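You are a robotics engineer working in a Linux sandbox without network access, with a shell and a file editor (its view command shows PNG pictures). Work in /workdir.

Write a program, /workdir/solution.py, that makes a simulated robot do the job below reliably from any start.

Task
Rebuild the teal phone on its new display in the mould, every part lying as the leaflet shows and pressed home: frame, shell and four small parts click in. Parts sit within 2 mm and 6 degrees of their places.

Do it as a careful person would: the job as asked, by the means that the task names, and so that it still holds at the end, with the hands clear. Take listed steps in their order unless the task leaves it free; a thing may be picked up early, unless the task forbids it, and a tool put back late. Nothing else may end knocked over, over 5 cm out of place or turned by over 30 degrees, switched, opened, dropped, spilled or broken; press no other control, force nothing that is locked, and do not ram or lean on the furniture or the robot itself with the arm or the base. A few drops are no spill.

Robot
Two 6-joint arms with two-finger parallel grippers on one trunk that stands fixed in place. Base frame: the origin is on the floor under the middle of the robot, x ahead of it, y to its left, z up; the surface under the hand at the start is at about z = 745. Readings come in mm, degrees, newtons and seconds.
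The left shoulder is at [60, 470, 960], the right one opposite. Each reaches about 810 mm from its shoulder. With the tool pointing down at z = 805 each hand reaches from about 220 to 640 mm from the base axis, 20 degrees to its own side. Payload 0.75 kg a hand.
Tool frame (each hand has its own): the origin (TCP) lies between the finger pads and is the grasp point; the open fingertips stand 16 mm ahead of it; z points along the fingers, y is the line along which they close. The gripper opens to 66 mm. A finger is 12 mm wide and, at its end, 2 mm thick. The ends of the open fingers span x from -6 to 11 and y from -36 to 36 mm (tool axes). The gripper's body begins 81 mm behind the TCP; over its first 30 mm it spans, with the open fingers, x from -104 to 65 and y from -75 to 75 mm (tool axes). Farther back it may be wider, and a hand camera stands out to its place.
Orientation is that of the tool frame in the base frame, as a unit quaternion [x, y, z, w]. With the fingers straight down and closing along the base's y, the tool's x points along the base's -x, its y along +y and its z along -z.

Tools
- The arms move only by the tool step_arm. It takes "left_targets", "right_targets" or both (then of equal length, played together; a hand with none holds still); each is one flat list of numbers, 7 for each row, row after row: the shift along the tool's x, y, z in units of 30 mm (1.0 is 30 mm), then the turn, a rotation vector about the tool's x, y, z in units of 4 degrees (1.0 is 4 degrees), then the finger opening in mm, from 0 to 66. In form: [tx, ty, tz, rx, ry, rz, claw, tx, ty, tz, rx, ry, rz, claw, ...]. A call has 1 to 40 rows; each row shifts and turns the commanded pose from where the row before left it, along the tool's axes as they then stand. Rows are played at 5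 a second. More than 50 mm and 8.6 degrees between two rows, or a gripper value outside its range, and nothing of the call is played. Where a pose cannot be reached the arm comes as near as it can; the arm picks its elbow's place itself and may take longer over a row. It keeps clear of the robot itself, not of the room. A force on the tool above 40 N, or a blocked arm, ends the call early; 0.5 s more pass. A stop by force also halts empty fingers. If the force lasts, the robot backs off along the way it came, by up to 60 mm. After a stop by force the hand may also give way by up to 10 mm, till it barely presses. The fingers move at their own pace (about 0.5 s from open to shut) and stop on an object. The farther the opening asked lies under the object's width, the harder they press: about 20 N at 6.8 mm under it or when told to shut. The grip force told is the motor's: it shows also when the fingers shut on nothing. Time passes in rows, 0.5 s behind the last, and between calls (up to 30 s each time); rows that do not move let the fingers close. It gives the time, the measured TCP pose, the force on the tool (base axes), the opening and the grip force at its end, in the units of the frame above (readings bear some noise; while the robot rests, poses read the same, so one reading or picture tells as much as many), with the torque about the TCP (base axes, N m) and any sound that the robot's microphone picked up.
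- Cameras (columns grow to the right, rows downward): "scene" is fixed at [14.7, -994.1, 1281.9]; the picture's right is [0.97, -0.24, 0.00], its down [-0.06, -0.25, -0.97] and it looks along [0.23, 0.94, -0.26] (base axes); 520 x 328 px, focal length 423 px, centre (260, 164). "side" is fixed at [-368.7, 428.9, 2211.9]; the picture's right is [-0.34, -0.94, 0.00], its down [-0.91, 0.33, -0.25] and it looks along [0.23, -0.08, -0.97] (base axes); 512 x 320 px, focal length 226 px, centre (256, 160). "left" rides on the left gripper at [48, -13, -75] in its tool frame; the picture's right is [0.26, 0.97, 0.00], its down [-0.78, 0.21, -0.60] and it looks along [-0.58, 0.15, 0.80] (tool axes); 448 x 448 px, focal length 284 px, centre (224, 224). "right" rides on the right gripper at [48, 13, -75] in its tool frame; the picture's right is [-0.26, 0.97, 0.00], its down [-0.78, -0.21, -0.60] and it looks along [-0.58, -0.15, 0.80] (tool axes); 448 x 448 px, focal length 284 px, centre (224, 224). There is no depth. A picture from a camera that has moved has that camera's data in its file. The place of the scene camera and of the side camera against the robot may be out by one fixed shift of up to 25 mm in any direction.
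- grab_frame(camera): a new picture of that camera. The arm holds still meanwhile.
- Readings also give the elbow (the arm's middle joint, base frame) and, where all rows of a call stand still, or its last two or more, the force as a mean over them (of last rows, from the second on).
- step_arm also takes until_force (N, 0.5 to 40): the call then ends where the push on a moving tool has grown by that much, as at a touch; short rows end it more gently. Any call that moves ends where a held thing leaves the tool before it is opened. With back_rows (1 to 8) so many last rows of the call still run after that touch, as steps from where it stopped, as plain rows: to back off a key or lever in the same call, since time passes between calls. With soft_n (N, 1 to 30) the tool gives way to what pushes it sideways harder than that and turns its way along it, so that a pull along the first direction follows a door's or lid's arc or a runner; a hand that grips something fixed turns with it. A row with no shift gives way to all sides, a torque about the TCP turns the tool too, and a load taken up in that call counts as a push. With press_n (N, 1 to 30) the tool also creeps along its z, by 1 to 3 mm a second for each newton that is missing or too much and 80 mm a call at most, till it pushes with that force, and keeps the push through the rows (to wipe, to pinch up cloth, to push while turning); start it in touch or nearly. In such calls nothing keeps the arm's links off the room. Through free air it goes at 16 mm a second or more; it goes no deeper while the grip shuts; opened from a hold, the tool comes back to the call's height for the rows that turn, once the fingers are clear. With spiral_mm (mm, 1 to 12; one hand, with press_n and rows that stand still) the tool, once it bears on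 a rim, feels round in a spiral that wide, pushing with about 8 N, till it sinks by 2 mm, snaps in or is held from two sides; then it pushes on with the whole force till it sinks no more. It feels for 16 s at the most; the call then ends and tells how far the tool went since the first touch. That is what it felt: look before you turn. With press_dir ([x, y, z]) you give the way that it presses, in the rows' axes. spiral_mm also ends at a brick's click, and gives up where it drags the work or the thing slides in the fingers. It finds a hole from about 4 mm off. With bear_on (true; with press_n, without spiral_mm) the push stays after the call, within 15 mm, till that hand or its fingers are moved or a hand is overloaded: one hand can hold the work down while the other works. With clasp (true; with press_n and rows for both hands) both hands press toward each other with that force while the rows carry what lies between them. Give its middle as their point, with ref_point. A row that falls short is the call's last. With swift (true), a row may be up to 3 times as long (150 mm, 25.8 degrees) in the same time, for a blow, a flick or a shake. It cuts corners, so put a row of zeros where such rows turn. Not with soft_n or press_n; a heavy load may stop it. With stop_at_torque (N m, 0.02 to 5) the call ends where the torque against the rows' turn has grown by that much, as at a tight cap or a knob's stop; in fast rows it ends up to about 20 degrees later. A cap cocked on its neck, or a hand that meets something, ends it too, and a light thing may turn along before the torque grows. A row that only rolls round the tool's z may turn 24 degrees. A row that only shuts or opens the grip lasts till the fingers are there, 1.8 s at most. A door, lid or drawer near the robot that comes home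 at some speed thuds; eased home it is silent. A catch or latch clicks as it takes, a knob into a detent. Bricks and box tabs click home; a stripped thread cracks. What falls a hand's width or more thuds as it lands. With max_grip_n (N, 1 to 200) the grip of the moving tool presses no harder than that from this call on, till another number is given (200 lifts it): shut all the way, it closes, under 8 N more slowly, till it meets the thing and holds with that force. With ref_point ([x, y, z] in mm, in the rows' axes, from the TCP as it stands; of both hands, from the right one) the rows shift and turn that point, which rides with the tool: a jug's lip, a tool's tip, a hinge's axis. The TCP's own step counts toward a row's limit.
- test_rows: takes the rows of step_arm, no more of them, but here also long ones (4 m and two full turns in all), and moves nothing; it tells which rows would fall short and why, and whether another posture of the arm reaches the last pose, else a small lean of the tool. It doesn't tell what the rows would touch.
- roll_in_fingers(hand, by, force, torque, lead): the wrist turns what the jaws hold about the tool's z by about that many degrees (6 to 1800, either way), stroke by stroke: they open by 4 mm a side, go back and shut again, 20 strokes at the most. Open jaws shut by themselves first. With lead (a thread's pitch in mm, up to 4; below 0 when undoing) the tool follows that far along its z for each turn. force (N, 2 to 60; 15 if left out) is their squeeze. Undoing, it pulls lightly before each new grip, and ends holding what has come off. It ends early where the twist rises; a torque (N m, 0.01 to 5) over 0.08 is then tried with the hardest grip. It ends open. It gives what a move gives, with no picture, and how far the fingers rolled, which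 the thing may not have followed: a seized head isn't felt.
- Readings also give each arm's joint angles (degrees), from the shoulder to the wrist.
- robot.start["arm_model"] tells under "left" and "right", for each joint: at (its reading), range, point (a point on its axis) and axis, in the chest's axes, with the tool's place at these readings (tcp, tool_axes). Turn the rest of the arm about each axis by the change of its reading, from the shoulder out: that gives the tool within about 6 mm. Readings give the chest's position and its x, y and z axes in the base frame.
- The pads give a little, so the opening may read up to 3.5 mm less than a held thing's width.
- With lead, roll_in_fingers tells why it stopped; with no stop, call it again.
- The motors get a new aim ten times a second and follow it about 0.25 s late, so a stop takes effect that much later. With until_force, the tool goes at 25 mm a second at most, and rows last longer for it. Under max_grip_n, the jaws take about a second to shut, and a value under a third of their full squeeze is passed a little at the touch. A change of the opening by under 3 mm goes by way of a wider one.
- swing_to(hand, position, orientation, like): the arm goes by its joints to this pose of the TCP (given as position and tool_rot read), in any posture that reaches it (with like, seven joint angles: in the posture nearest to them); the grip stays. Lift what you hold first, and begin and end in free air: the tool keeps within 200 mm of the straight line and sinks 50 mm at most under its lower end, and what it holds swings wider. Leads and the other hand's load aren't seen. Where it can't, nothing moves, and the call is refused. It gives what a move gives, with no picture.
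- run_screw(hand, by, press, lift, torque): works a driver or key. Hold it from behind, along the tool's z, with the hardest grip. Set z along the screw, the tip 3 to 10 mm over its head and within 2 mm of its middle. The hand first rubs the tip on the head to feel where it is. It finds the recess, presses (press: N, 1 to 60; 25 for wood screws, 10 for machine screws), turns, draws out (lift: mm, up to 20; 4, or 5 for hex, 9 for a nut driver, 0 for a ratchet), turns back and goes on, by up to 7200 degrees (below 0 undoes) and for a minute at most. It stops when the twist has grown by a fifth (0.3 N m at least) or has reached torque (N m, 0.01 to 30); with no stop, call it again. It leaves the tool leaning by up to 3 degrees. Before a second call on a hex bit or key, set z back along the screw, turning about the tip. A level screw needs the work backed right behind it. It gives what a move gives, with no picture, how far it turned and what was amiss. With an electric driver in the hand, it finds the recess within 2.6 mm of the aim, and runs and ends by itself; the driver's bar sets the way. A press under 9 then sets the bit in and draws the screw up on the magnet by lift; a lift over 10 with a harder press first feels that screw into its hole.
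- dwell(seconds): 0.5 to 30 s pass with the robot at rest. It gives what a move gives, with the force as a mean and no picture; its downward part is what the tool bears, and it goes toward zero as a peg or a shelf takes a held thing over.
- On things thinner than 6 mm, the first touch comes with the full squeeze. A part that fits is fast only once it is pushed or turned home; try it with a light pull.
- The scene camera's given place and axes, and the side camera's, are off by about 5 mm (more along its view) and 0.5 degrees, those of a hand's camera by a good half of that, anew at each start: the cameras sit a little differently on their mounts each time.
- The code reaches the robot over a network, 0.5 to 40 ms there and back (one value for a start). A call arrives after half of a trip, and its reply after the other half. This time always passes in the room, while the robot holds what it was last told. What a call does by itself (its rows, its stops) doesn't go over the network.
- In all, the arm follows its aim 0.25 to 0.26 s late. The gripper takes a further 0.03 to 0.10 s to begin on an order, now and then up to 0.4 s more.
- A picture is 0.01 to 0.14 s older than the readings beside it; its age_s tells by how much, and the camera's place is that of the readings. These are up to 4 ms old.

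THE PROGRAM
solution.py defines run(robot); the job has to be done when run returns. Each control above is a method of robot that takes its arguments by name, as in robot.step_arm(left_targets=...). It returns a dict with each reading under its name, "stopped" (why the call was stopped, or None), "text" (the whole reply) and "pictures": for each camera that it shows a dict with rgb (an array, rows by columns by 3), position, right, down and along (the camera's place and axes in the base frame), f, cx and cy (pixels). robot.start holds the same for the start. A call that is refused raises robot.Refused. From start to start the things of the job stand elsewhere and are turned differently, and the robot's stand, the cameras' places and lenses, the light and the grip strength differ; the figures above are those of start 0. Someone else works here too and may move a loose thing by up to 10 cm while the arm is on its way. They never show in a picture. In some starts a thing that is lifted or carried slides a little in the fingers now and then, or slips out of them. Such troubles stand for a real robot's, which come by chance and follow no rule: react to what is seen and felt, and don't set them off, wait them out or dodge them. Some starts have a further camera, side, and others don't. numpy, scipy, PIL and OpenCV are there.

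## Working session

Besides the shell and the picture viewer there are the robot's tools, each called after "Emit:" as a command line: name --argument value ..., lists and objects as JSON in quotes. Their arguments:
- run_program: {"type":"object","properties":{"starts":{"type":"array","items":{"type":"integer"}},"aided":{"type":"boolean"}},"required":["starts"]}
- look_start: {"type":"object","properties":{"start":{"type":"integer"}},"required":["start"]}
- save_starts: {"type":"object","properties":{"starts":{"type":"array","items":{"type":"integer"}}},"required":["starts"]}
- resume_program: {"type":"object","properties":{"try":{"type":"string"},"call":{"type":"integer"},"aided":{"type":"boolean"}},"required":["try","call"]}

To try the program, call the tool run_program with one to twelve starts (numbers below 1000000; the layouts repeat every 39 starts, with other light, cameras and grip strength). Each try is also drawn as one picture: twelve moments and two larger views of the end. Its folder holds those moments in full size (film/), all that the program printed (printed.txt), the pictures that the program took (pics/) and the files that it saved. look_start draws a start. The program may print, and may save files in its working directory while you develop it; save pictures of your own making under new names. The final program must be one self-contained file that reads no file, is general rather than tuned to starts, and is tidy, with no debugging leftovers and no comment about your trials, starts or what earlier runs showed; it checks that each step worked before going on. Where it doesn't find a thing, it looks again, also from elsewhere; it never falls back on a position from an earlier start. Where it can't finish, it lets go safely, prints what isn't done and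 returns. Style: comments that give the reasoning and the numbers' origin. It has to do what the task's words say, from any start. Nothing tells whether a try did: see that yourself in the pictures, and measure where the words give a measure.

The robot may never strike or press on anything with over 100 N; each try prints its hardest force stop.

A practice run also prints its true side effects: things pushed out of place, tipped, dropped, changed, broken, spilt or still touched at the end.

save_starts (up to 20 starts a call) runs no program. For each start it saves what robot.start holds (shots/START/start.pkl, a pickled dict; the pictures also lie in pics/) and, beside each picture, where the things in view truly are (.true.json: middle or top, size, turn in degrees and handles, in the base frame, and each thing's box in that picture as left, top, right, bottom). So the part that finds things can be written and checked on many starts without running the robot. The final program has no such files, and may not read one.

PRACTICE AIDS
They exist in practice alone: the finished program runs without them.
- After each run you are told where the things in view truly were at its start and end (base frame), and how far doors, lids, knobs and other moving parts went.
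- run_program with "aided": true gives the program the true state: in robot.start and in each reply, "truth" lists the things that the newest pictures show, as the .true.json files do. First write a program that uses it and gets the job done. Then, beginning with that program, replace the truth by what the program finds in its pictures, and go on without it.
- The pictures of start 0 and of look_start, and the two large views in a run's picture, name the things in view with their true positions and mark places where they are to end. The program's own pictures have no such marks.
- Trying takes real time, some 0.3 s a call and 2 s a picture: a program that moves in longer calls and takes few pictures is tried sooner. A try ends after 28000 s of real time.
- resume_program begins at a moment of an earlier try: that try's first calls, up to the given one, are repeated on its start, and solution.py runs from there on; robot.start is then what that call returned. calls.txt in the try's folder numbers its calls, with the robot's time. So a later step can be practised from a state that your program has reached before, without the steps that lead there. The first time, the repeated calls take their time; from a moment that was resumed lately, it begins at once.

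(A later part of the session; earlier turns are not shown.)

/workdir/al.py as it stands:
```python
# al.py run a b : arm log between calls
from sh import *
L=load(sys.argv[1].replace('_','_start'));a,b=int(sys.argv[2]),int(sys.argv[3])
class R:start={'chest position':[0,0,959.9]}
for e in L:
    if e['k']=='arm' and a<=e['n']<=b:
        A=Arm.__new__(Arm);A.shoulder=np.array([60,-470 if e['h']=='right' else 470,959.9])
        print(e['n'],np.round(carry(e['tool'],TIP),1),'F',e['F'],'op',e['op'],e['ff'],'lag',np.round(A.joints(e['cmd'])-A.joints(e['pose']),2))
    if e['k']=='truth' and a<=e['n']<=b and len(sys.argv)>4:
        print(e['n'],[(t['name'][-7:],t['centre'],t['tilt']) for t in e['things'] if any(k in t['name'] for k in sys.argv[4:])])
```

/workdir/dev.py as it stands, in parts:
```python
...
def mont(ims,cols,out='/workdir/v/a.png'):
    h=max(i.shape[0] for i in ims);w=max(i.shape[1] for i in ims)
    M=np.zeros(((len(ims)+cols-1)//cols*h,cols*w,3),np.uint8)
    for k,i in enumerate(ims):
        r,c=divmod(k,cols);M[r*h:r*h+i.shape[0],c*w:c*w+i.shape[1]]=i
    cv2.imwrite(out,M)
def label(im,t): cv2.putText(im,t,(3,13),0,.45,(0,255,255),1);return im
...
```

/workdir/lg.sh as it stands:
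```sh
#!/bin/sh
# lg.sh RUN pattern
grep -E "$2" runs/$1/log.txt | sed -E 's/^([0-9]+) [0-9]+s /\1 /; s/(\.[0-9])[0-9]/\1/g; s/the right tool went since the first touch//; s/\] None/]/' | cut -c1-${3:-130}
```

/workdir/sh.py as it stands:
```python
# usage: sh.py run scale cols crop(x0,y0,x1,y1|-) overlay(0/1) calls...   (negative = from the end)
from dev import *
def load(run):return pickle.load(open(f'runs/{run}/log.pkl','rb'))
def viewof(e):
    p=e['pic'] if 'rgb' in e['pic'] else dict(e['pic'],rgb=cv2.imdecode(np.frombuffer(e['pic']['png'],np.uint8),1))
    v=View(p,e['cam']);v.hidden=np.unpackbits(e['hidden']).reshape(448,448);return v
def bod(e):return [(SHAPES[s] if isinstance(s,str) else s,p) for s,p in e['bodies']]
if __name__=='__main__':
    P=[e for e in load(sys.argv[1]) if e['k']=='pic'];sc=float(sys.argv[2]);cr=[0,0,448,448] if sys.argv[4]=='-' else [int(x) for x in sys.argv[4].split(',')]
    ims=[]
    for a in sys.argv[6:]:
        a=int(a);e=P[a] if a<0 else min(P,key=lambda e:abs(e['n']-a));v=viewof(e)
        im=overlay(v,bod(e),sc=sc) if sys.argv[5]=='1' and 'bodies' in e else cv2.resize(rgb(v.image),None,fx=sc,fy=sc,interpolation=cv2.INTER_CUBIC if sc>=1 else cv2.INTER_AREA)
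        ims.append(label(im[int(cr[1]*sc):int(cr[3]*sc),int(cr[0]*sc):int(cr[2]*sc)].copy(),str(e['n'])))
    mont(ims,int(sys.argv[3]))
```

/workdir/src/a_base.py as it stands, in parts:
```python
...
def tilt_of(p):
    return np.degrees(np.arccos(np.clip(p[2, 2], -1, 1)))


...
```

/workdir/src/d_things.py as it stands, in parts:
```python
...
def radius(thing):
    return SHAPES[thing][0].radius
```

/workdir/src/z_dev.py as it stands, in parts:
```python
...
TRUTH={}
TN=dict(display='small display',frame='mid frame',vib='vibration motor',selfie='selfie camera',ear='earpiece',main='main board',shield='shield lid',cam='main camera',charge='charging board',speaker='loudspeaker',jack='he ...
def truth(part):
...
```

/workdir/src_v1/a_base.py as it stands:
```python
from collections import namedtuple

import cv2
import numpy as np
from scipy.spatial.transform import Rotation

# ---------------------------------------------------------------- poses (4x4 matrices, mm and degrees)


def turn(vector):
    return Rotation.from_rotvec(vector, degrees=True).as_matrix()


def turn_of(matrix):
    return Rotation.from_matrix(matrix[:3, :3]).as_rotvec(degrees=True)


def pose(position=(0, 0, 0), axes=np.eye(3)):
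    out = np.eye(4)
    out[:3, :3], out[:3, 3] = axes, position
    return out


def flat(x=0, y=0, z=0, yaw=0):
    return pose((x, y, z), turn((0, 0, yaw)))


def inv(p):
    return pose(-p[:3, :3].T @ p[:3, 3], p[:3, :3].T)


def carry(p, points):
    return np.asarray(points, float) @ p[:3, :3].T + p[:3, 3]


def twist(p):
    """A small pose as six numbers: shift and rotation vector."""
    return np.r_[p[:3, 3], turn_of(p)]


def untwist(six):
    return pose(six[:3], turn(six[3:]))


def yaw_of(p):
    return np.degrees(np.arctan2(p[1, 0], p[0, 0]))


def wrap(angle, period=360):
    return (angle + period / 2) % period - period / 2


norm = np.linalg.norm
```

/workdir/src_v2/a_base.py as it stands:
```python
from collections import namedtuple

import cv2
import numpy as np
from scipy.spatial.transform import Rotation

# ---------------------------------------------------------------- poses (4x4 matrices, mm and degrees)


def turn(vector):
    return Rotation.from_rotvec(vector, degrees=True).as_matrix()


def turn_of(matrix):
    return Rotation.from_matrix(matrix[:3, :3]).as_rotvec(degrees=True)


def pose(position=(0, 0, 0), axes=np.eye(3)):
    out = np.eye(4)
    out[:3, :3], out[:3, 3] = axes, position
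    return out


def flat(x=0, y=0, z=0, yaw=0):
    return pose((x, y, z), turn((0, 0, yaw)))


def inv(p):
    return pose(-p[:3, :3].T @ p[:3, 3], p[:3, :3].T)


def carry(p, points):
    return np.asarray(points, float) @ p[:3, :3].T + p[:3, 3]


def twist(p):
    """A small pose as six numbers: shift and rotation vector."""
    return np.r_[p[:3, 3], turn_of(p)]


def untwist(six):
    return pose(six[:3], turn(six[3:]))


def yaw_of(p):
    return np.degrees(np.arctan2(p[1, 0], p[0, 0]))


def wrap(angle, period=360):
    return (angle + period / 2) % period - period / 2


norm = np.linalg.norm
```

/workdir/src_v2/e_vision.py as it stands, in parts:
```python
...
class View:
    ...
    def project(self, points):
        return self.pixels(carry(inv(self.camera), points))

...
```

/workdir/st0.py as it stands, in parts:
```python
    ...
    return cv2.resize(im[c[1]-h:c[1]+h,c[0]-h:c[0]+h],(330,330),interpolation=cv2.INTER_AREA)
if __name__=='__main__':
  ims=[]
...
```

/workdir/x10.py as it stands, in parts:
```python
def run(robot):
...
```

```bash
cd /workdir; for s in 0 3 5 6; do echo "== $s"; ./lg.sh 030_start$s "STUCK|CRASH|FINISHED|AGAIN|MISSED|STRAY|pull|TROUBLE .* Trouble" 170 | sed -E 's/STRAY //; s/ (mould|modules|panels) / /; s/\.0//g; s/ \[[0-9]+, [0-9]+\]$//; s/Stuck//' | awk '{k=$2 $3 $4; if(k!=p||$2!="TROUBLE")print; p=k}'; done
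```

```text
== 0
127 display [387.9 152 745.3] [-0.7 -0.2 -0] -76.6 T [388, 152, 746] yaw -76 tilt 0
257 frame [311.7 116.4 744] [0 0 0] -88.4 T [312, 116, 747] yaw -88 tilt 0
293 frame [311.9 115.5 744.4] [0 0 0] -103.4 T [312, 115, 747] yaw -103 tilt 0
427 vib [291.2 -149.7 743.2] [0 0 0] -87.1 T [291, -150, 747] yaw -80 tilt 0
476 vib [290.8 -80.1 773.1] [-129.8 21.7 81.5] 42.5 T [289, -81, 775] yaw 106 tilt 90
476 STUCK ('the vibration motor has turned over')
550 selfie [261.7 14.4 772.7] [-156.5 2.6 13.2] -34 T [262, 16, 774] yaw -78 tilt 2
550 STUCK ('the selfie camera has turned over')
599 ear [354 -220.2 747.3] [0 0 0] -87.6 T [354, -221, 752] yaw -88 tilt 0
666 AGAIN ear
954 MISSED 10.4
989 STUCK ('the charging board was not found')
1052 speaker [271.8 -87.1 770] [7.8 4.8 -0.3] -91.9 T [271, -87, 774] yaw -92 tilt 8
1308 shell [571.7 317.3 765.3] [-178.1 0 0.6] 76.8 T [571, 320, 761] yaw -105 tilt 6
1310 STUCK ('the shell has turned over')
== 3
205 frame [385.4 161.8 744.4] [-0.4 0.2 0] -102.5 T [385, 162, 747] yaw -102 tilt 0
248 frame [336.4 126.3 743.3] [0 0 0] -102.4 T [335, 126, 747] yaw -102 tilt 0
360 vib [341.8 -114.3 748] [-164.8 2.5 20.4] 60.7 T [340, -111, 747] yaw -84 tilt 180
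360 STUCK ('the vibration motor has turned over')
432 AGAIN selfie
733 cam [360.2 -57.8 742.9] [0 0 -0] -95.3 T [360, -55, 747] yaw -96 tilt 0
771 cam [317.4 -17.2 755.6] [0 0 -0] -98 T [318, -14, 761] yaw -97 tilt 0
860 MISSED 12.3
896 STUCK ('the charging board was not found')
955 speaker [302.9 -124.2 761.5] [-177.5 0.2 15.8] -7.2 T [303, -122, 761] yaw -10 tilt 180
955 STUCK ('the loudspeaker has turned over')
1028 jack [339.5 -113.8 750.4] [153 0.8 -93] 38.5 T [323, -103, 761] yaw -7 tilt 0
1028 STUCK ('the headphone jack has turned over')
1091 batt [368.2 -100.5 742.9] [0 0 0] -90 T [368, -97, 747] yaw -90 tilt 0
1208 shell [364.2 129.2 743.8] [0 0 0] -102.2 T [363, 129, 749] yaw -102 tilt 0
1252 shell [275.3 25.6 776.4] [172.3 1.2 -35.9] 83.1 T [276, 24, 772] yaw -95 tilt 20
1252 STUCK ('the shell has turned over')
== 5
203 frame [291.6 58.6 762.1] [-3.5 -15.5 -0.4] -73.9 T [295, 64, 766] yaw -73 tilt 16
237 frame [294.9 28.6 771] [0 0 0] -66.9 T [299, 34, 774] yaw -66 tilt 0
376 vib [298.8 -57.8 768.8] [0 0 0] -78.6 T [298, -58, 772] yaw -78 tilt 0
412 vib [296.7 -48.9 768.5] [0 0 0] -79.8 T [296, -49, 772] yaw -80 tilt 0
515 selfie [366.9 -257 754] [-160.7 -0.1 -0.9] 18.9 T [365, -256, 752] yaw -81 tilt 0
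515 STUCK ('the selfie camera has turned over')
598 ear [277.7 -62.5 773] [179.4 0 -14.1] 3.2 T [338, 5, 761] yaw -91 tilt 180
598 STUCK ('the earpiece has turned over')
712 shield [391.8 -244.3 749.5] [0 0 -0] -81.2 T [390, -244, 751] yaw -81 tilt 0
747 shield [440.5 -238.2 749.6] [0 0 -0] -79.9 T [438, -237, 751] yaw -80 tilt 0
1011 charge [297.2 -77.8 774.5] [2.2 21.8 -0.4] -81.8 T [295, -78, 776] yaw -82 tilt 23
1113 speaker [297.8 -121.4 757.4] [0 0 0] -87.9 T [296, -121, 761] yaw -88 tilt 0
1148 speaker [284.7 -90.4 771.4] [0 0 0] -98.4 T [283, -91, 774] yaw -99 tilt 1
1243 jack [377.7 -280.5 749.5] [0 0 0] -86.4 T [376, -281, 752] yaw -87 tilt 0
1370 batt [296.1 -87.8 774.5] [0 0 0] -72.5 T [295, -88, 777] yaw -72 tilt 0
1403 batt [291.9 -70 772.9] [-3.1 -4.7 -0.1] -75.6 T [291, -70, 776] yaw -75 tilt 7
1448 AGAIN batt
1651 glass [374.2 -10.5 747.4] [-179.4 -0 -0.7] 29.5 T [375, -11, 746] yaw -75 tilt 180
1651 STUCK ('the camera glass has turned over')
1701 FINISHED 5
== 6
123 display [431.3 322.1 756] [-1.7 10.1 0.1] -103.5 T [349, 302, 746] yaw -91 tilt 0
160 display [347.5 294.4 743.4] [0 0 0] -92.2 T [349, 302, 746] yaw -91 tilt 0
221 display [282.9 21.9 770.8] [0 0 0] -72.9 T [289, 29, 773] yaw -72 tilt 0
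331 frame [348.5 124.2 743.7] [0 0 0] -95.6 T [353, 132, 747] yaw -94 tilt 0
518 selfie [315.3 -76 774.8] [-175.1 0 0.9] 88.1 T [322, -86, 774] yaw -94 tilt 180
518 STUCK ('the selfie camera has turned over')
638 main [372.5 -54.9 743.8] [0 0 0] -79.9 T [379, -66, 746] yaw -81 tilt 0
677 main [349.7 -32 751.5] [-19.8 0.5 0] -86.1 T [358, -42, 754] yaw -87 tilt 19
724 main [372.1 -34.9 743.7] [0 0 -0] -86.5 T [379, -45, 746] yaw -88 tilt 0
826 shield [422 -245.2 757.6] [0 0 0] -96.5 T [424, -257, 759] yaw -98 tilt 0
891 shield [269.2 10.4 770.7] [0 0 0] -79.7 T [278, 2, 774] yaw -81 tilt 5
895 AGAIN shield
1014 cam [315.6 -24.4 756.7] [-5.9 -4.4 -0.2] -105 T [325, -34, 761] yaw -108 tilt 0
1112 charge [468.3 -248.5 748.9] [0 0 -0] -92.2 T [471, -261, 752] yaw -94 tilt 0
1137 MISSED 18
1173 STUCK ('the charging board was not found')
1231 speaker [318.7 -180.1 743.5] [0 0 0] -84.2 T [323, -190, 747] yaw -85 tilt 0
1336 jack [331.5 -221.5 744.8] [-5.5 -1.2 -0] -79.8 T [335, -231, 747] yaw -81 tilt 0
1355 MISSED 0
1372 jack [331.6 -221.4 744.8] [-6.1 -1.1 -0] -79.9 T [335, -231, 747] yaw -81 tilt 0
1391 MISSED 0
1408 jack [331.7 -221.5 744.9] [-6.8 -1.3 -0] -79.7 T [335, -231, 747] yaw -81 tilt 0
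1426 MISSED 0
1443 jack [331.9 -221.4 744.9] [-6.5 -1.2 -0] -79.8 T [335, -231, 747] yaw -81 tilt 0
1462 MISSED 0.2
1479 jack [332.2 -221.3 744.9] [-5.9 -1 -0] -79.9 T [335, -231, 747] yaw -81 tilt 0
1497 MISSED 0
1514 jack [332 -221.2 744.8] [-7 -1.6 -0.1] -79.9 T [335, -231, 747] yaw -81 tilt 0
1533 MISSED 0
1550 jack [332.5 -221.2 744.9] [-5.3 -1.5 -0] -80 T [335, -231, 747] yaw -81 tilt 0
1564 MISSED 0
1577 jack [332.1 -221.2 744.8] [-6.9 -1.1 -0] -79.9 T [335, -231, 747] yaw -81 tilt 0
1592 MISSED 0.1
1605 jack [331.8 -221.5 744.9] [-7.9 -1.2 -0] -79.8 T [335, -231, 747] yaw -81 tilt 0
1620 MISSED 0.1
1633 jack [332 -221.5 744.8] [-6.2 -0.7 -0] -80.2 T [335, -231, 747] yaw -81 tilt 0
1648 MISSED 0.1
1661 jack [332.1 -221.8 744.9] [-4.9 -0.8 -0] -80.3 T [335, -231, 747] yaw -81 tilt 0
1676 MISSED 0.1
1689 jack [331.8 -221.7 744.8] [-6.6 -0.6 -0] -79.5 T [335, -231, 747] yaw -81 tilt 0
1689 STUCK ('the headphone jack could not be fitted')
1739 batt [487 -279.7 757.6] [0 0 0] -101.5 T [488, -293, 760] yaw -103 tilt 0
2016 glass [446 -166.2 749] [0 0 -0] -80.5 T [450, -178, 751] yaw -92 tilt 0
2229 FINISHED 6
```

```bash
cd /workdir; for s in 2 12 26 29 5 0 3 6; do echo "$s: $(grep -A3 -E 'at part charge' runs/030_start$s/log.txt | grep -E 'at part|MISSED|gripped' | sed -E 's/^([0-9]+) [0-9]+s /\1 /' | tr '\n' ';')"; done; python3 al.py 030_2 738 747 charg | cut -c1-140;  ./lg.sh 030_start29 "(at lead|seen|INSPECT) .*(charge|batt)|INSPECT"; ./lg.sh 030_start26 "INSPECT batt|seen|at lead batt" | tail -32 | head -16; grep -E "^(28[0-9]|29[0-3]) " runs/030_start31/log.txt | cut -c1-150
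```

```text
2: 743 at part charge [0.21 -0.21 0.59 -0.08 0.13 0.24] -0.58 4.30;745 MISSED 18.70;
12: 845 at part charge [0.42 -0.47 0.84 -0.01 -0.18 0.22] -0.75 -2.90;846 MISSED 13.60;
26: 691 at part charge [-0.36 -0.93 -0.82 0.02 -0.11 -0.08] 0.33 -3.20;693 gripped 0.20 [-0.27 0.93 -0.23];
29: 727 at part charge [-0.18 0.41 -0.46 -0.19 0.10 -0.03] 0.47 2.70;730 gripped 0.30 [-1.33 -0.06 -0.26];
5: 974 at part charge [0.38 0.17 0.17 -0.12 -0.02 -0.03] -0.07 -2.50;976 gripped -0.10 [-0.29 0.40 0.04];1026 at part charge [1.16 0.18 -1.09 -0.04 0.00 -0.39] 1.45 4.20;1029 gripped -0.50 [-0.87 -0.17 -0.19];
0: 953 at part charge [-0.35 0.18 -0.02 -0.19 0.09 -0.25] 0.13 -3.50;954 MISSED 10.40;
3: 859 at part charge [-0.33 -0.67 0.33 0.26 0.04 -0.13] -0.42 -4.30;860 MISSED 12.30;
6: 1084 at part charge [-0.32 0.01 -0.75 0.02 0.19 0.47] 0.76 3.50;1087 gripped 0.20 [-0.69 1.03 -0.08];1135 at part charge [-0.47 0.05 -0.33 -0.02 -0.35 0.32] 0.31 3.40;1137 MISSED 18.00;
738 [ 502.1 -259.1  770. ] F [ 0.6 -0.1  2.9] op 20.3 0.1 lag [ 0.28 -0.33 -0.07 -0.14 -0.04  0.1 ]
739 [ 500.  -258.1  766.7] F [1.3 1.  2. ] op 20.3 0.0 lag [ 0.21 -0.23 -0.1  -0.14 -0.1   0.02]
740 [ 498.9 -258.5  762.5] F [1.3 1.1 1.6] op 20.3 0.1 lag [ 0.25 -0.24 -0.16 -0.15 -0.03  0.06]
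741 [ 498.4 -257.5  761.3] F [0.6 0.9 1.6] op 20.3 0.1 lag [ 0.17 -0.26 -0.06 -0.15 -0.12 -0.01]
742 [ 498.2 -257.6  760.1] F [ 1.1 -0.6  3.4] op 20.3 0.2 lag [ 0.17 -0.32 -0.01 -0.15 -0.11 -0.01]
743 [ 497.7 -257.8  759. ] F [3.4 0.7 6.7] op 20.2 0.0 lag [ 0.17 -0.34 -0.02 -0.15 -0.08 -0.02]
744 [ 497.8 -257.9  759.1] F [ 0.5 -0.2  5.9] op 18.9 5.4 lag [ 0.08 -0.3  -0.07  0.13  0.01 -0.1 ]
745 [ 497.5 -258.1  759.4] F [-0.5  0.  -0.1] op 18.7 4.5 lag [-0.01 -1.22 -0.33  0.04 -0.16 -0.04]
746 [ 498.7 -257.6  759.4] F [6.5 2.3 0.4] op 21.0 0.4 lag [-0.01 -1.21 -0.35  0.05  0.2  -0.04]
747 [ 498.9 -257.4  763.3] F [ 4.7  2.1 -4. ] op 20.6 0.0 lag [-0.01 -2.07 -0.24  0.04  0.04 -0.03]
153 INSPECT display 0.7 [0.7 -0.2 -0.1 0.5 0.1 -0.0] 0.7 0.3 T [285.0, -42.0, 768.0] yaw -89.0 tilt 0 [767.0, 769.0]
229 INSPECT frame 0.8 [-0.9 0.5 0.6 0.2 -0.1 -0.2] 1.0 0.9 T [285.0, -41.0, 773.0] yaw -90.0 tilt 0 [770.0, 775.0]
245 INSPECT frame 0.8 [-0.5 0.3 -0.4 0.2 -0.0 -0.0] 0.5 -0.3 T [285.0, -42.0, 771.0] yaw -89.0 tilt 0 [769.0, 774.0]
313 INSPECT vib 0.9 [-0.1 -0.2 -1.1 -1.6 1.6 -0.0] 0.2 -0.9 T [303.0, 15.0, 772.0] yaw -99.0 tilt 0 [770.0, 774.0]
385 INSPECT selfie 0.4 [0.3 -0.5 -0.7 0.9 -4.4 -1.0] 0.6 -0.3 T [269.0, 14.0, 773.0] yaw -89.0 tilt 0 [770.0, 775.0]
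454 INSPECT ear 0.8 [-0.0 -0.0 0.0 0.9 -1.8 0.2] 0.1 0.2 T [286.0, 14.0, 772.0] yaw -89.0 tilt 0 [770.0, 774.0]
519 INSPECT main 0.8 [-0.0 0.3 -0.0 -0.8 -0.4 -0.2] 0.4 0.4 T [284.0, -7.0, 772.0] yaw -90.0 tilt 0 [770.0, 773.0]
630 INSPECT shield 0.9 [-0.2 0.4 1.1 -0.4 0.2 -0.0] 0.4 1.3 T [275.0, -4.0, 774.0] yaw -90.0 tilt 0 [773.0, 775.0]
647 INSPECT shield 1.0 [-0.0 0.0 0.0 -0.7 0.4 0.1] 0.1 0.2 T [275.0, -4.0, 772.0] yaw -89.0 tilt 0 [771.0, 774.0]
706 INSPECT cam 0.6 [0.2 -0.5 -0.7 -2.4 -1.1 0.5] 0.5 -0.4 T [297.0, -2.0, 773.0] yaw -89.0 tilt 0 [771.0, 776.0]
759 at lead charge [-0.5 0.5 3.3] 1.3
773 INSPECT charge 0.7 [-0.1 0.2 -0.3 -1.7 0.8 0.9] 0.5 0.1 T [287.0, -91.0, 772.0] yaw -88.0 tilt 0 [770.0, 774.0]
837 INSPECT speaker 0.7 [-0.1 -0.1 0.0 -0.2 -0.7 -0.0] 0.1 0.1 T [266.0, -91.0, 773.0] yaw -89.0 tilt 0 [770.0, 775.0]
901 INSPECT jack 0.7 [-0.4 0.1 0.0 -1.0 -0.8 1.7] 0.5 0.2 T [306.0, -93.0, 772.0] yaw -89.0 tilt 0 [770.0, 775.0]
963 at lead batt [-0.6 -0.1 1.5] 3.7
974 INSPECT batt 0.8 [-0.3 -0.4 1.3 -2.6 -2.1 0.0] 0.5 3.3 T [284.0, -49.0, 773.0] yaw -89.0 tilt 2 [770.0, 777.0]
1006 at lead batt [-0.2 0.5 1.3] -1.4
1020 INSPECT batt 0.7 [0.0 -0.0 0.2 -0.5 -1.0 -0.0] 0.1 0.9 T [284.0, -50.0, 773.0] yaw -89.0 tilt 0 [770.0, 775.0]
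1101 INSPECT shell 0.6 [0.1 -0.1 -0.7 -0.0 -0.3 -0.0] 0.1 -0.3 T [285.0, -42.0, 774.0] yaw -89.0 tilt 0 [770.0, 778.0]
1176 INSPECT glass 0.9 [0.1 -0.0 -0.6 -0.5 1.9 0.0] 0.2 -0.4 T [298.0, -2.0, 778.0] yaw -89.0 tilt 0 [777.0, 780.0]
969 at lead batt [-0.0 -0.2 0.9] -0.2
975 seen [-0.2 -0.3 -1.1] T [287.0, -56.0, 773.0] yaw -85.0 tilt 2 [770.0, 777.0]
982 INSPECT batt 0.9 [-0.6 -0.0 0.3 -0.4 3.3 0.0] 0.6 2.0 T [287.0, -56.0, 773.0] yaw -85.0 tilt 2 [770.0, 777.0]
1014 at lead batt [0.1 -0.0 1.1] 1.4
1019 seen [-0.1 -0.0 0.0] T [287.0, -56.0, 773.0] yaw -85.0 tilt 2 [770.0, 777.0]
1026 INSPECT batt 0.9 [-0.5 -0.0 0.3 0.1 3.3 -0.3] 0.7 1.9 T [287.0, -56.0, 773.0] yaw -85.0 tilt 2 [770.0, 777.0]
1059 at lead batt [0.2 -0.3 1.4] -0.1
1063 seen [-0.2 -0.1 -0.1] T [287.0, -56.0, 773.0] yaw -85.0 tilt 2 [770.0, 777.0]
1070 INSPECT batt 0.9 [-0.6 -0.0 0.2 -0.2 3.3 -0.1] 0.7 1.8 T [287.0, -56.0, 773.0] yaw -85.0 tilt 2 [770.0, 777.0]
1103 at lead batt [0.2 -0.4 0.6] 1.2
1107 seen [0.0 -0.3 0.0] T [287.0, -57.0, 773.0] yaw -85.0 tilt 2 [770.0, 777.0]
1115 INSPECT batt 0.8 [-0.2 -0.3 0.2 -0.3 3.2 -0.0] 0.3 1.8 T [287.0, -57.0, 773.0] yaw -85.0 tilt 2 [770.0, 777.0]
1148 at lead batt [0.1 -0.9 0.8] -0.2
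1153 seen [0.2 -0.9 0.1] T [286.0, -56.0, 774.0] yaw -85.0 tilt 1 [771.0, 777.0]
1161 INSPECT batt 0.8 [0.4 -0.7 1.1 -2.0 -0.8 -0.2] 0.8 2.3 T [286.0, -57.0, 773.0] yaw -85.0 tilt 2 [770.0, 777.0]
1192 at lead batt [0.3 -0.2 0.7] -0.1
284 266s at lead vib [0.21 0.20 0.59] -0.25
286 267s down [0.24 -0.01 -0.13] 3.65
287 268s   push [0.49 0.52 -0.13] 7.35
288 269s relaxed [1.54 0.11 -0.09] -2.35
289 269s fix mould 9 0.94 146 [0.03 -0.37 0.51 0.12 -0.31 -0.18] sd [0.04 0.04 0.08 0.13 0.06 0.07]
289 269s measure vib 0.52 11 [-1.05 -0.02 0.21 0.01 -0.94 -0.00]
289 269s measure vib 1.00 22 [-1.66 -0.04 1.55 0.03 11.7 -0.00]
289 269s SLID vib
289 269s seen [-0.97 -0.07 1.23] T [324.0, 34.0, 773.0] yaw -62.0 tilt 19 [770.0, 777.0]
293 271s fix mould 5 0.87 162 [-0.04 -0.15 0.22 0.20 -0.18 -0.09] sd [0.07 0.07 0.09 0.13 0.08 0.07]
293 271s measure vib 0.68 15 [0.11 -0.03 -0.03 0.02 -0.04 0.00]
293 271s measure vib 0.86 19 [0.11 -0.00 -1.06 0.00 -3.57 0.00]
293 271s TROUBLE vib Trouble out of reach
```

```bash
cd /workdir; cat > st.py <<'E'
from st0 import *
def seeks(run):
    L=load(run.replace('_','_start'));pics={e['n']:e for e in L if e['k']=='pic'};out=[];T={}
    for e in L:
        if e['k']=='truth':T.update({t['name']:t for t in e['things']})
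        if e['k']=='add':
            if e['first']:out.append(dict(part=e['part'],n=e['n'],adds=[],G=[],pics=pics))
            out[-1]['adds'].append(e)
        if e['k']=='guesses':out[-1]['G'].append(dict(e,nv=len(out[-1]['adds'])));out[-1]['T']=T.get(TN[out[-1]['part']])
    return out
TN=dict(display='small display',frame='mid frame',vib='vibration motor',selfie='selfie camera',ear='earpiece',main='main board',shield='shield lid',cam='main camera',charge='charging board',speaker='loudspeaker',jack='headphone jack',batt='slim battery',shell='teal phone shell',glass='camera glass')
def vw(s,a):
    v=viewof(dict(s['pics'][a['n']],cam=a['cam'],hidden=a['hidden']));b=a['before'] and viewof(dict(s['pics'][a['before'][0]],cam=a['before'][1],hidden=a['before'][2]))
    return v,b
def crop(v,p,half,size=200):
    c=np.clip(v.project(p),half,448-half).astype(int);im=rgb(v.image)[c[1]-half:c[1]+half,c[0]-half:c[0]+half]
    return (255*(cv2.resize(im,(size,size),interpolation=cv2.INTER_CUBIC)/255.)**.7).astype(np.uint8)
if __name__=='__main__':
    ims=[]
    for a in sys.argv[1:]:
        r,n=a.split(':');s=[s for s in seeks(r) if s['n']<int(n)][-1];g=s['G'][-1]['G'][0][1];half=int(14+radius(s['part'])*2.6)
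        print(a,s['part'],[(round(x,1),y[:3,3].round().tolist(),round(tilt_of(y))) for x,y in s['G'][0]['G'][:3]],'|',[(round(x,1),round(tilt_of(y))) for x,y in s['G'][-1]['G']],round(s['G'][0]['t'],1))
        for ad in s['adds'][-2:]:ims.append(label(crop(vw(s,ad)[0],g[:3,3],min(half,200)),a[4:]))
    mont(ims,8)
E
python3 st.py 030_0:476 030_0:550 030_3:360 030_3:955 030_3:1028 030_5:515 030_5:598 030_5:1651 030_6:518 030_0:1308 030_3:1252 030_6:123 030_2:760 030_6:1336 030_0:427 030_5:1011; grep -E "slid|now" runs/030_start31/log.txt | cut -c1-120
```

```text
030_0:476 vib [(np.float64(2.1), [291.0, -81.0, 773.0], 111), (np.float64(1.8), [288.0, -81.0, 772.0], 68), (np.float64(-0.3), [241.0, 77.0, 743.0], 0)] | [(np.float64(3.7), 112), (np.float64(2.4), 72), (np.float64(0.7), 124), (np.float64(-0.1), 103)] 4.7
030_0:550 selfie [(np.float64(0.9), [263.0, 15.0, 772.0], 147), (np.float64(0.8), [262.0, 14.0, 770.0], 26), (np.float64(0.7), [262.0, 13.0, 772.0], 95)] | [(np.float64(6.6), 155), (np.float64(5.6), 20), (np.float64(4.5), 98), (np.float64(3.8), 90)] 9.4
030_3:360 vib [(np.float64(14.3), [340.0, -114.0, 749.0], 136), (np.float64(14.2), [342.0, -114.0, 748.0], 159), (np.float64(11.9), [341.0, -113.0, 749.0], 124)] | [(np.float64(17.7), 160), (np.float64(17.1), 124), (np.float64(13.3), 122), (np.float64(12.8), 109)] 5.5
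030_3:955 speaker [(np.float64(8.9), [303.0, -124.0, 761.0], 171), (np.float64(7.4), [301.0, -127.0, 763.0], 113), (np.float64(6.2), [303.0, -125.0, 758.0], 21)] | [(np.float64(13.3), 170), (np.float64(10.1), 118), (np.float64(8.4), 16), (np.float64(5.7), 106)] 14.5
030_3:1028 jack [(np.float64(-0.3), [248.0, -38.0, 773.0], 163), (np.float64(-0.3), [249.0, -38.0, 769.0], 18), (np.float64(-0.3), [256.0, -52.0, 768.0], 0)] | [(np.float64(6.3), 117), (np.float64(6.2), 63), (np.float64(4.9), 93), (np.float64(4.8), 88)] 9.0
030_5:515 selfie [(np.float64(7.4), [367.0, -257.0, 754.0], 163), (np.float64(7.3), [367.0, -257.0, 750.0], 9), (np.float64(6.1), [366.0, -256.0, 755.0], 130)] | [(np.float64(9.8), 161), (np.float64(9.5), 11), (np.float64(6.6), 103), (np.float64(6.2), 74)] 9.2
030_5:598 ear [(np.float64(-0.1), [269.0, -49.0, 769.0], 0), (np.float64(-0.1), [242.0, -15.0, 757.0], 25), (np.float64(-0.1), [281.0, -47.0, 769.0], 0)] | [(np.float64(3.5), 171), (np.float64(3.2), 176), (np.float64(1.0), 90), (np.float64(0.9), 90)] 11.1
030_5:1651 glass [(np.float64(12.1), [374.0, -11.0, 748.0], 175), (np.float64(8.9), [374.0, -11.0, 745.0], 2), (np.float64(7.8), [374.0, -13.0, 751.0], 108)] | [(np.float64(17.1), 179), (np.float64(11.6), 0), (np.float64(7.4), 90), (np.float64(6.5), 90)] 8.1
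030_6:518 selfie [(np.float64(2.7), [315.0, -76.0, 775.0], 175), (np.float64(2.3), [315.0, -76.0, 774.0], 90), (np.float64(2.3), [315.0, -76.0, 772.0], 24)] | [(np.float64(6.3), 175), (np.float64(5.4), 19), (np.float64(4.4), 91), (np.float64(4.0), 87)] 8.9
030_0:1308 shell [(np.float64(8.2), [571.0, 318.0, 766.0], 176), (np.float64(7.5), [571.0, 318.0, 759.0], 1)] | [(np.float64(13.2), 178), (np.float64(12.5), 0)] 12.3
030_3:1252 shell [(np.float64(9.7), [276.0, 21.0, 772.0], 5), (np.float64(9.3), [274.0, 22.0, 778.0], 158)] | [(np.float64(14.4), 156), (np.float64(14.4), 24)] 9.2
030_6:123 display [(np.float64(6.2), [431.0, 321.0, 755.0], 11), (np.float64(-1.7), [459.0, 389.0, 757.0], 0), (np.float64(-2.8), [427.0, 284.0, 749.0], 180)] | [(np.float64(4.7), 10), (np.float64(-6.4), 180)] 13.7
030_2:760 charge [(np.float64(-0.1), [576.0, -315.0, 744.0], 0), (np.float64(-0.3), [574.0, -317.0, 747.0], 168), (np.float64(-0.6), [515.0, -184.0, 758.0], 56)] | [(np.float64(0.1), 27), (np.float64(-0.0), 164), (np.float64(-0.0), 11), (np.float64(-0.0), 167)] 13.0
030_6:1336 jack [(np.float64(19.5), [331.0, -222.0, 745.0], 18), (np.float64(19.0), [333.0, -221.0, 745.0], 46), (np.float64(18.9), [332.0, -221.0, 749.0], 158)] | [(np.float64(25.2), 17), (np.float64(24.1), 166), (np.float64(24.1), 57), (np.float64(23.3), 124)] 8.8
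030_0:427 vib [(np.float64(14.2), [291.0, -149.0, 744.0], 12), (np.float64(12.1), [292.0, -149.0, 747.0], 165), (np.float64(11.8), [290.0, -150.0, 748.0], 133)] | [(np.float64(18.1), 11), (np.float64(15.2), 53), (np.float64(13.6), 156), (np.float64(12.6), 132)] 5.7
030_5:1011 charge [(np.float64(4.5), [297.0, -78.0, 773.0], 15), (np.float64(2.7), [298.0, -77.0, 773.0], 173), (np.float64(-4.1), [491.0, -172.0, 758.0], 0)] | [(np.float64(3.5), 21), (np.float64(-0.7), 180)] 12.2
34 34s slide modules 0 0.77 30.20
36 41s slid [-8.15 -9.31] [5.50 4.20 7.80] 29.40
37 44s slid [-1.82 -0.58] [4.90 3.80 7.80] 29.40
45 52s now modules [441.2 -279.3 745.0] -90.00 [0.00 0.01 0.07 -0.07 1.40 -2.54]
60 68s slide mould 0 -0.03 43.90
62 76s slid [-25.9 -6.98] [1.80 7.00 3.60] 43.90
63 79s slid [-11.2 -1.26] [8.90 -4.00 6.70] 43.90
71 86s now mould [297.0 -36.1 743.9] -87.15 [0.00 0.50 -1.51 -5.02 1.35 -2.72]
```

View /workdir/v/a.png

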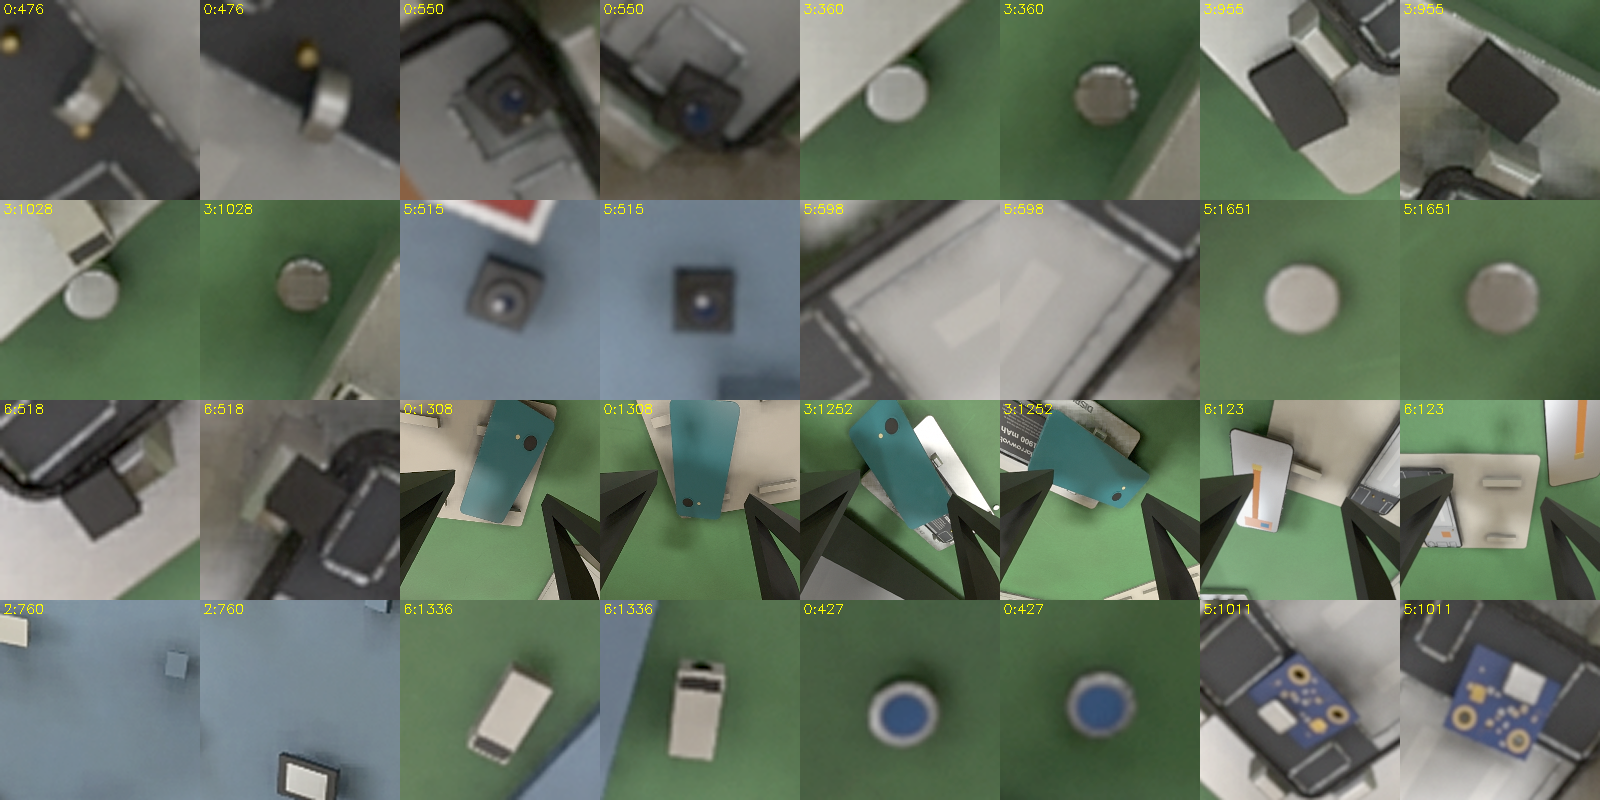

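```bash
cd /workdir; wc -l src/*.py; cat mk.sh; cat src/a_base.py src/b_arm.py
```

```text
   64 src/a_base.py
  126 src/b_arm.py
   72 src/c_model.py
   78 src/d_things.py
  247 src/e_vision.py
  238 src/f_hand.py
  163 src/g_bench.py
  169 src/g_relief.py
  380 src/h_job.py
   73 src/z_dev.py
 1610 total
#!/bin/sh
cd /workdir; cat src/a_base.py src/b_arm.py src/c_model.py src/d_things.py src/e_vision.py src/f_hand.py src/g_relief.py src/g_bench.py "$@" > solution.py; python3 -m py_compile solution.py
import copy
from collections import namedtuple

import cv2
import numpy as np
from scipy.sparse import coo_matrix, csgraph
from scipy.spatial.transform import Rotation

# ---------------------------------------------------------------- poses (4x4 matrices, mm and degrees)


def turn(vector):
    return Rotation.from_rotvec(vector, degrees=True).as_matrix()


def turn_of(matrix):
    return Rotation.from_matrix(matrix[:3, :3]).as_rotvec(degrees=True)


def pose(position=(0, 0, 0), axes=np.eye(3)):
    out = np.eye(4)
    out[:3, :3], out[:3, 3] = axes, position
    return out


def flat(x=0, y=0, z=0, yaw=0):
    return pose((x, y, z), turn((0, 0, yaw)))


def inv(p):
    return pose(-p[:3, :3].T @ p[:3, 3], p[:3, :3].T)


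def carry(p, points):
    return np.asarray(points, float) @ p[:3, :3].T + p[:3, 3]


def twist(p):
    """A small pose as six numbers: shift and rotation vector."""
    return np.r_[p[:3, 3], turn_of(p)]


def untwist(six):
    return pose(six[:3], turn(six[3:]))


def yaw_of(p):
    return np.degrees(np.arctan2(p[1, 0], p[0, 0]))


def tilt_of(p):
    return np.degrees(np.arccos(np.clip(p[2, 2], -1, 1)))


def level(place):
    return flat(*place[:3, 3], yaw_of(place))


def wrap(angle, period=360):
    return (angle + period / 2) % period - period / 2


norm = np.linalg.norm

# ---------------------------------------------------------------- the arms

# Link lengths and joint ranges as robot.start['arm_model'] gives them; all joints are counted as on the right arm.
UPPER_ARM, FOREARM, HAND = np.array([59.55, 0, 300]), 300, 199.7
LOWEST, HIGHEST = np.array([-175, -104, 2, -175, -105, -175]), np.array([175, 70, 178, 175, 126, 175])
STIFFNESS = np.array([1.5, 4.6, 3.9, 0.3, 0.8, 0.2])  # N m for each degree that a joint trails its command
STICTION = np.array([0.13, 0.87, 0.3, 0.1, 0.15, 0.15])  # degrees that its command must lead before a joint turns
DOWN = turn((0, 180, 0))


class Trouble(Exception):
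    """A step can't be finished as planned."""


class Astray(Trouble):
    """The part in work has slipped or isn't where it was; the argument is its last known pose."""


class Stuck(Exception):
    """A step can't be finished at all."""


class Arm:
    """One arm as its readings tell it, and the pose it was last commanded to."""

    def __init__(self, robot, side):
        self.robot, self.side = robot, side
        self.mirror = 1 if side == 'right' else -1
        self.shoulder = np.array(robot.start['chest position']) + (60, -470 * self.mirror, 0)
        self.grip, self.clicks = 66, 0  # clicks: clips heard taking, less those heard letting go
        self.part = self.held = self.span = None  # the part in the fingers, its pose in the tool, and the opening then
        self.note(robot.start)
        self.command = self.pose

    def note(self, reply):
        name = self.side + '_'
        self.pose = pose(reply[name + 'position'], Rotation.from_quat(reply[name + 'tool_rot']).as_matrix())
        self.force, self.opening = np.array(reply[name + 'contact_force']), reply[name + 'opening']
        self.listen(reply)

    def listen(self, reply):
        heard = ' '.join(line for line in reply['text'].split('\n') if line.startswith('heard'))
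        self.clicks += heard.count('snap') - heard.count('pop')

    def moved(self, reply):
        """Take in the reply to a move, and raise what went wrong in it."""
        self.note(reply)
        stopped = reply.get('stopped') or ''
        if stopped:
            self.command = self.pose
        if self.part and ('left the tool' in stopped or self.opening < self.span - 2.5):
            self.part = None
            raise Astray(self.pose @ self.held)
        if stopped and 'left the tool' not in stopped:
            raise Trouble(stopped)

    def forward(self, joints):
        """The tool's pose at these joint angles."""
        upper = pose(self.shoulder, turn((0, 0, joints[0])) @ turn((0, joints[1], 0)))
        wrist = pose((0, 0, FOREARM), Rotation.from_euler('ZYZ', joints[3:], degrees=True).as_matrix())
        return upper @ pose(UPPER_ARM, turn((0, joints[2], 0))) @ wrist @ flat(z=HAND)

    def gearing(self, joints, point):
        """How the tool shifts at this point, and turns, for a degree of each joint."""
        back = inv(self.forward(joints)) @ pose(point)
        return np.array([twist(pose(-point) @ self.forward(joints + k) @ back) * 100 for k in np.eye(6) / 100]).T

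    def joints(self, tool):
        """Joint angles for a tool pose, elbow up."""
        wrist = tool[:3, 3] - HAND * tool[:3, 2] - self.shoulder
        upper, crank = norm(UPPER_ARM), np.arctan2(UPPER_ARM[0], UPPER_ARM[2])
        cosine = (wrist @ wrist - upper ** 2 - FOREARM ** 2) / (2 * upper * FOREARM)
        if cosine > 1:
            raise Trouble('out of reach')
        bend = np.arccos(cosine)
        rise = np.arctan2(norm(wrist[:2]), wrist[2]) - np.arctan2(FOREARM * np.sin(bend), upper + FOREARM * cosine)
        waist, shoulder, elbow = np.degrees([np.arctan2(wrist[1], wrist[0]), rise - crank, bend + crank])
        forearm = turn((0, 0, waist)) @ turn((0, shoulder + elbow, 0))
        return np.r_[waist, shoulder, elbow, Rotation.from_matrix(forearm.T @ tool[:3, :3]).as_euler('ZYZ', degrees=True)]

    def weightless(self, joints):
        """The command that holds the joints at these angles with no help from their friction."""
        upper, fore, hand = np.sin(np.radians([joints[1] + 11, joints[1] + joints[2], joints[1] + joints[2] + joints[4]]))
        return joints - (0, 1.6 * upper, 0.42 * fore, 0, 0.3 * hand, 0)  # degrees that each link sags when level

    def spare(self, tool):
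        """How far (mm) the wrist stays within the arm's stretch; small too where a joint nears its end."""
        stretch = norm(UPPER_ARM) + FOREARM - norm(tool[:3, 3] - HAND * tool[:3, 2] - self.shoulder)
        if stretch <= 0:
            return stretch
        joints = self.joints(tool)
        return min(stretch, 4 * min((joints - LOWEST).min(), (HIGHEST - joints).min(), joints[4] - 8))

    def outward(self, point):
        """The level direction from the shoulder to a point."""
        way = (point - self.shoulder) * (1, 1, 0)
        return way / norm(way)

    def play(self, poses, **options):
        """Command these poses, a row each."""
        rows = []
        for step in poses:
            rows += [*twist(inv(self.command) @ step) / (30, 30, 30, 4, 4, 4), self.grip]
            self.command = step
        for k in range(0, len(rows), 7 * 40):
            self.moved(self.robot.step_arm(**{self.side + '_targets': [float(x) for x in rows[k:k + 7 * 40]]}, **options))

    def line(self, goal, pace=45):
        """Rows along a straight line from the present command, at most pace mm and 7 degrees each."""
        start = self.command
        roll = self.joints(goal)[5] - self.joints(start)[5]  # the way round that keeps the last joint in its range
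        shift, tilt = goal[:3, 3] - start[:3, 3], turn_of(goal @ flat(yaw=-roll) @ inv(start))
        count = int(np.clip(np.ceil(max(norm(shift) / pace, norm(tilt + roll * start[:3, 2]) / 7)), 1, 38))
        return [pose(start[:3, 3] + shift * k, turn(tilt * k) @ start[:3, :3] @ turn((0, 0, roll * k)))
                for k in np.arange(1, count + 1) / count]

    def swing(self, goal):
        """Go to a pose by the joints. This hits their angles several times more exactly than rows do."""
        like = np.insert(self.joints(goal) * (self.mirror, 1, 1, self.mirror, 1, self.mirror), 2, 0)
        try:
            reply = self.robot.swing_to(hand=self.side, position=goal[:3, 3].tolist(), like=like.tolist(),
                                        orientation=Rotation.from_matrix(goal[:3, :3]).as_quat().tolist())
        except self.robot.Refused as refusal:
            raise Trouble(str(refusal)) from None
        self.command = goal
        self.moved(reply)
```

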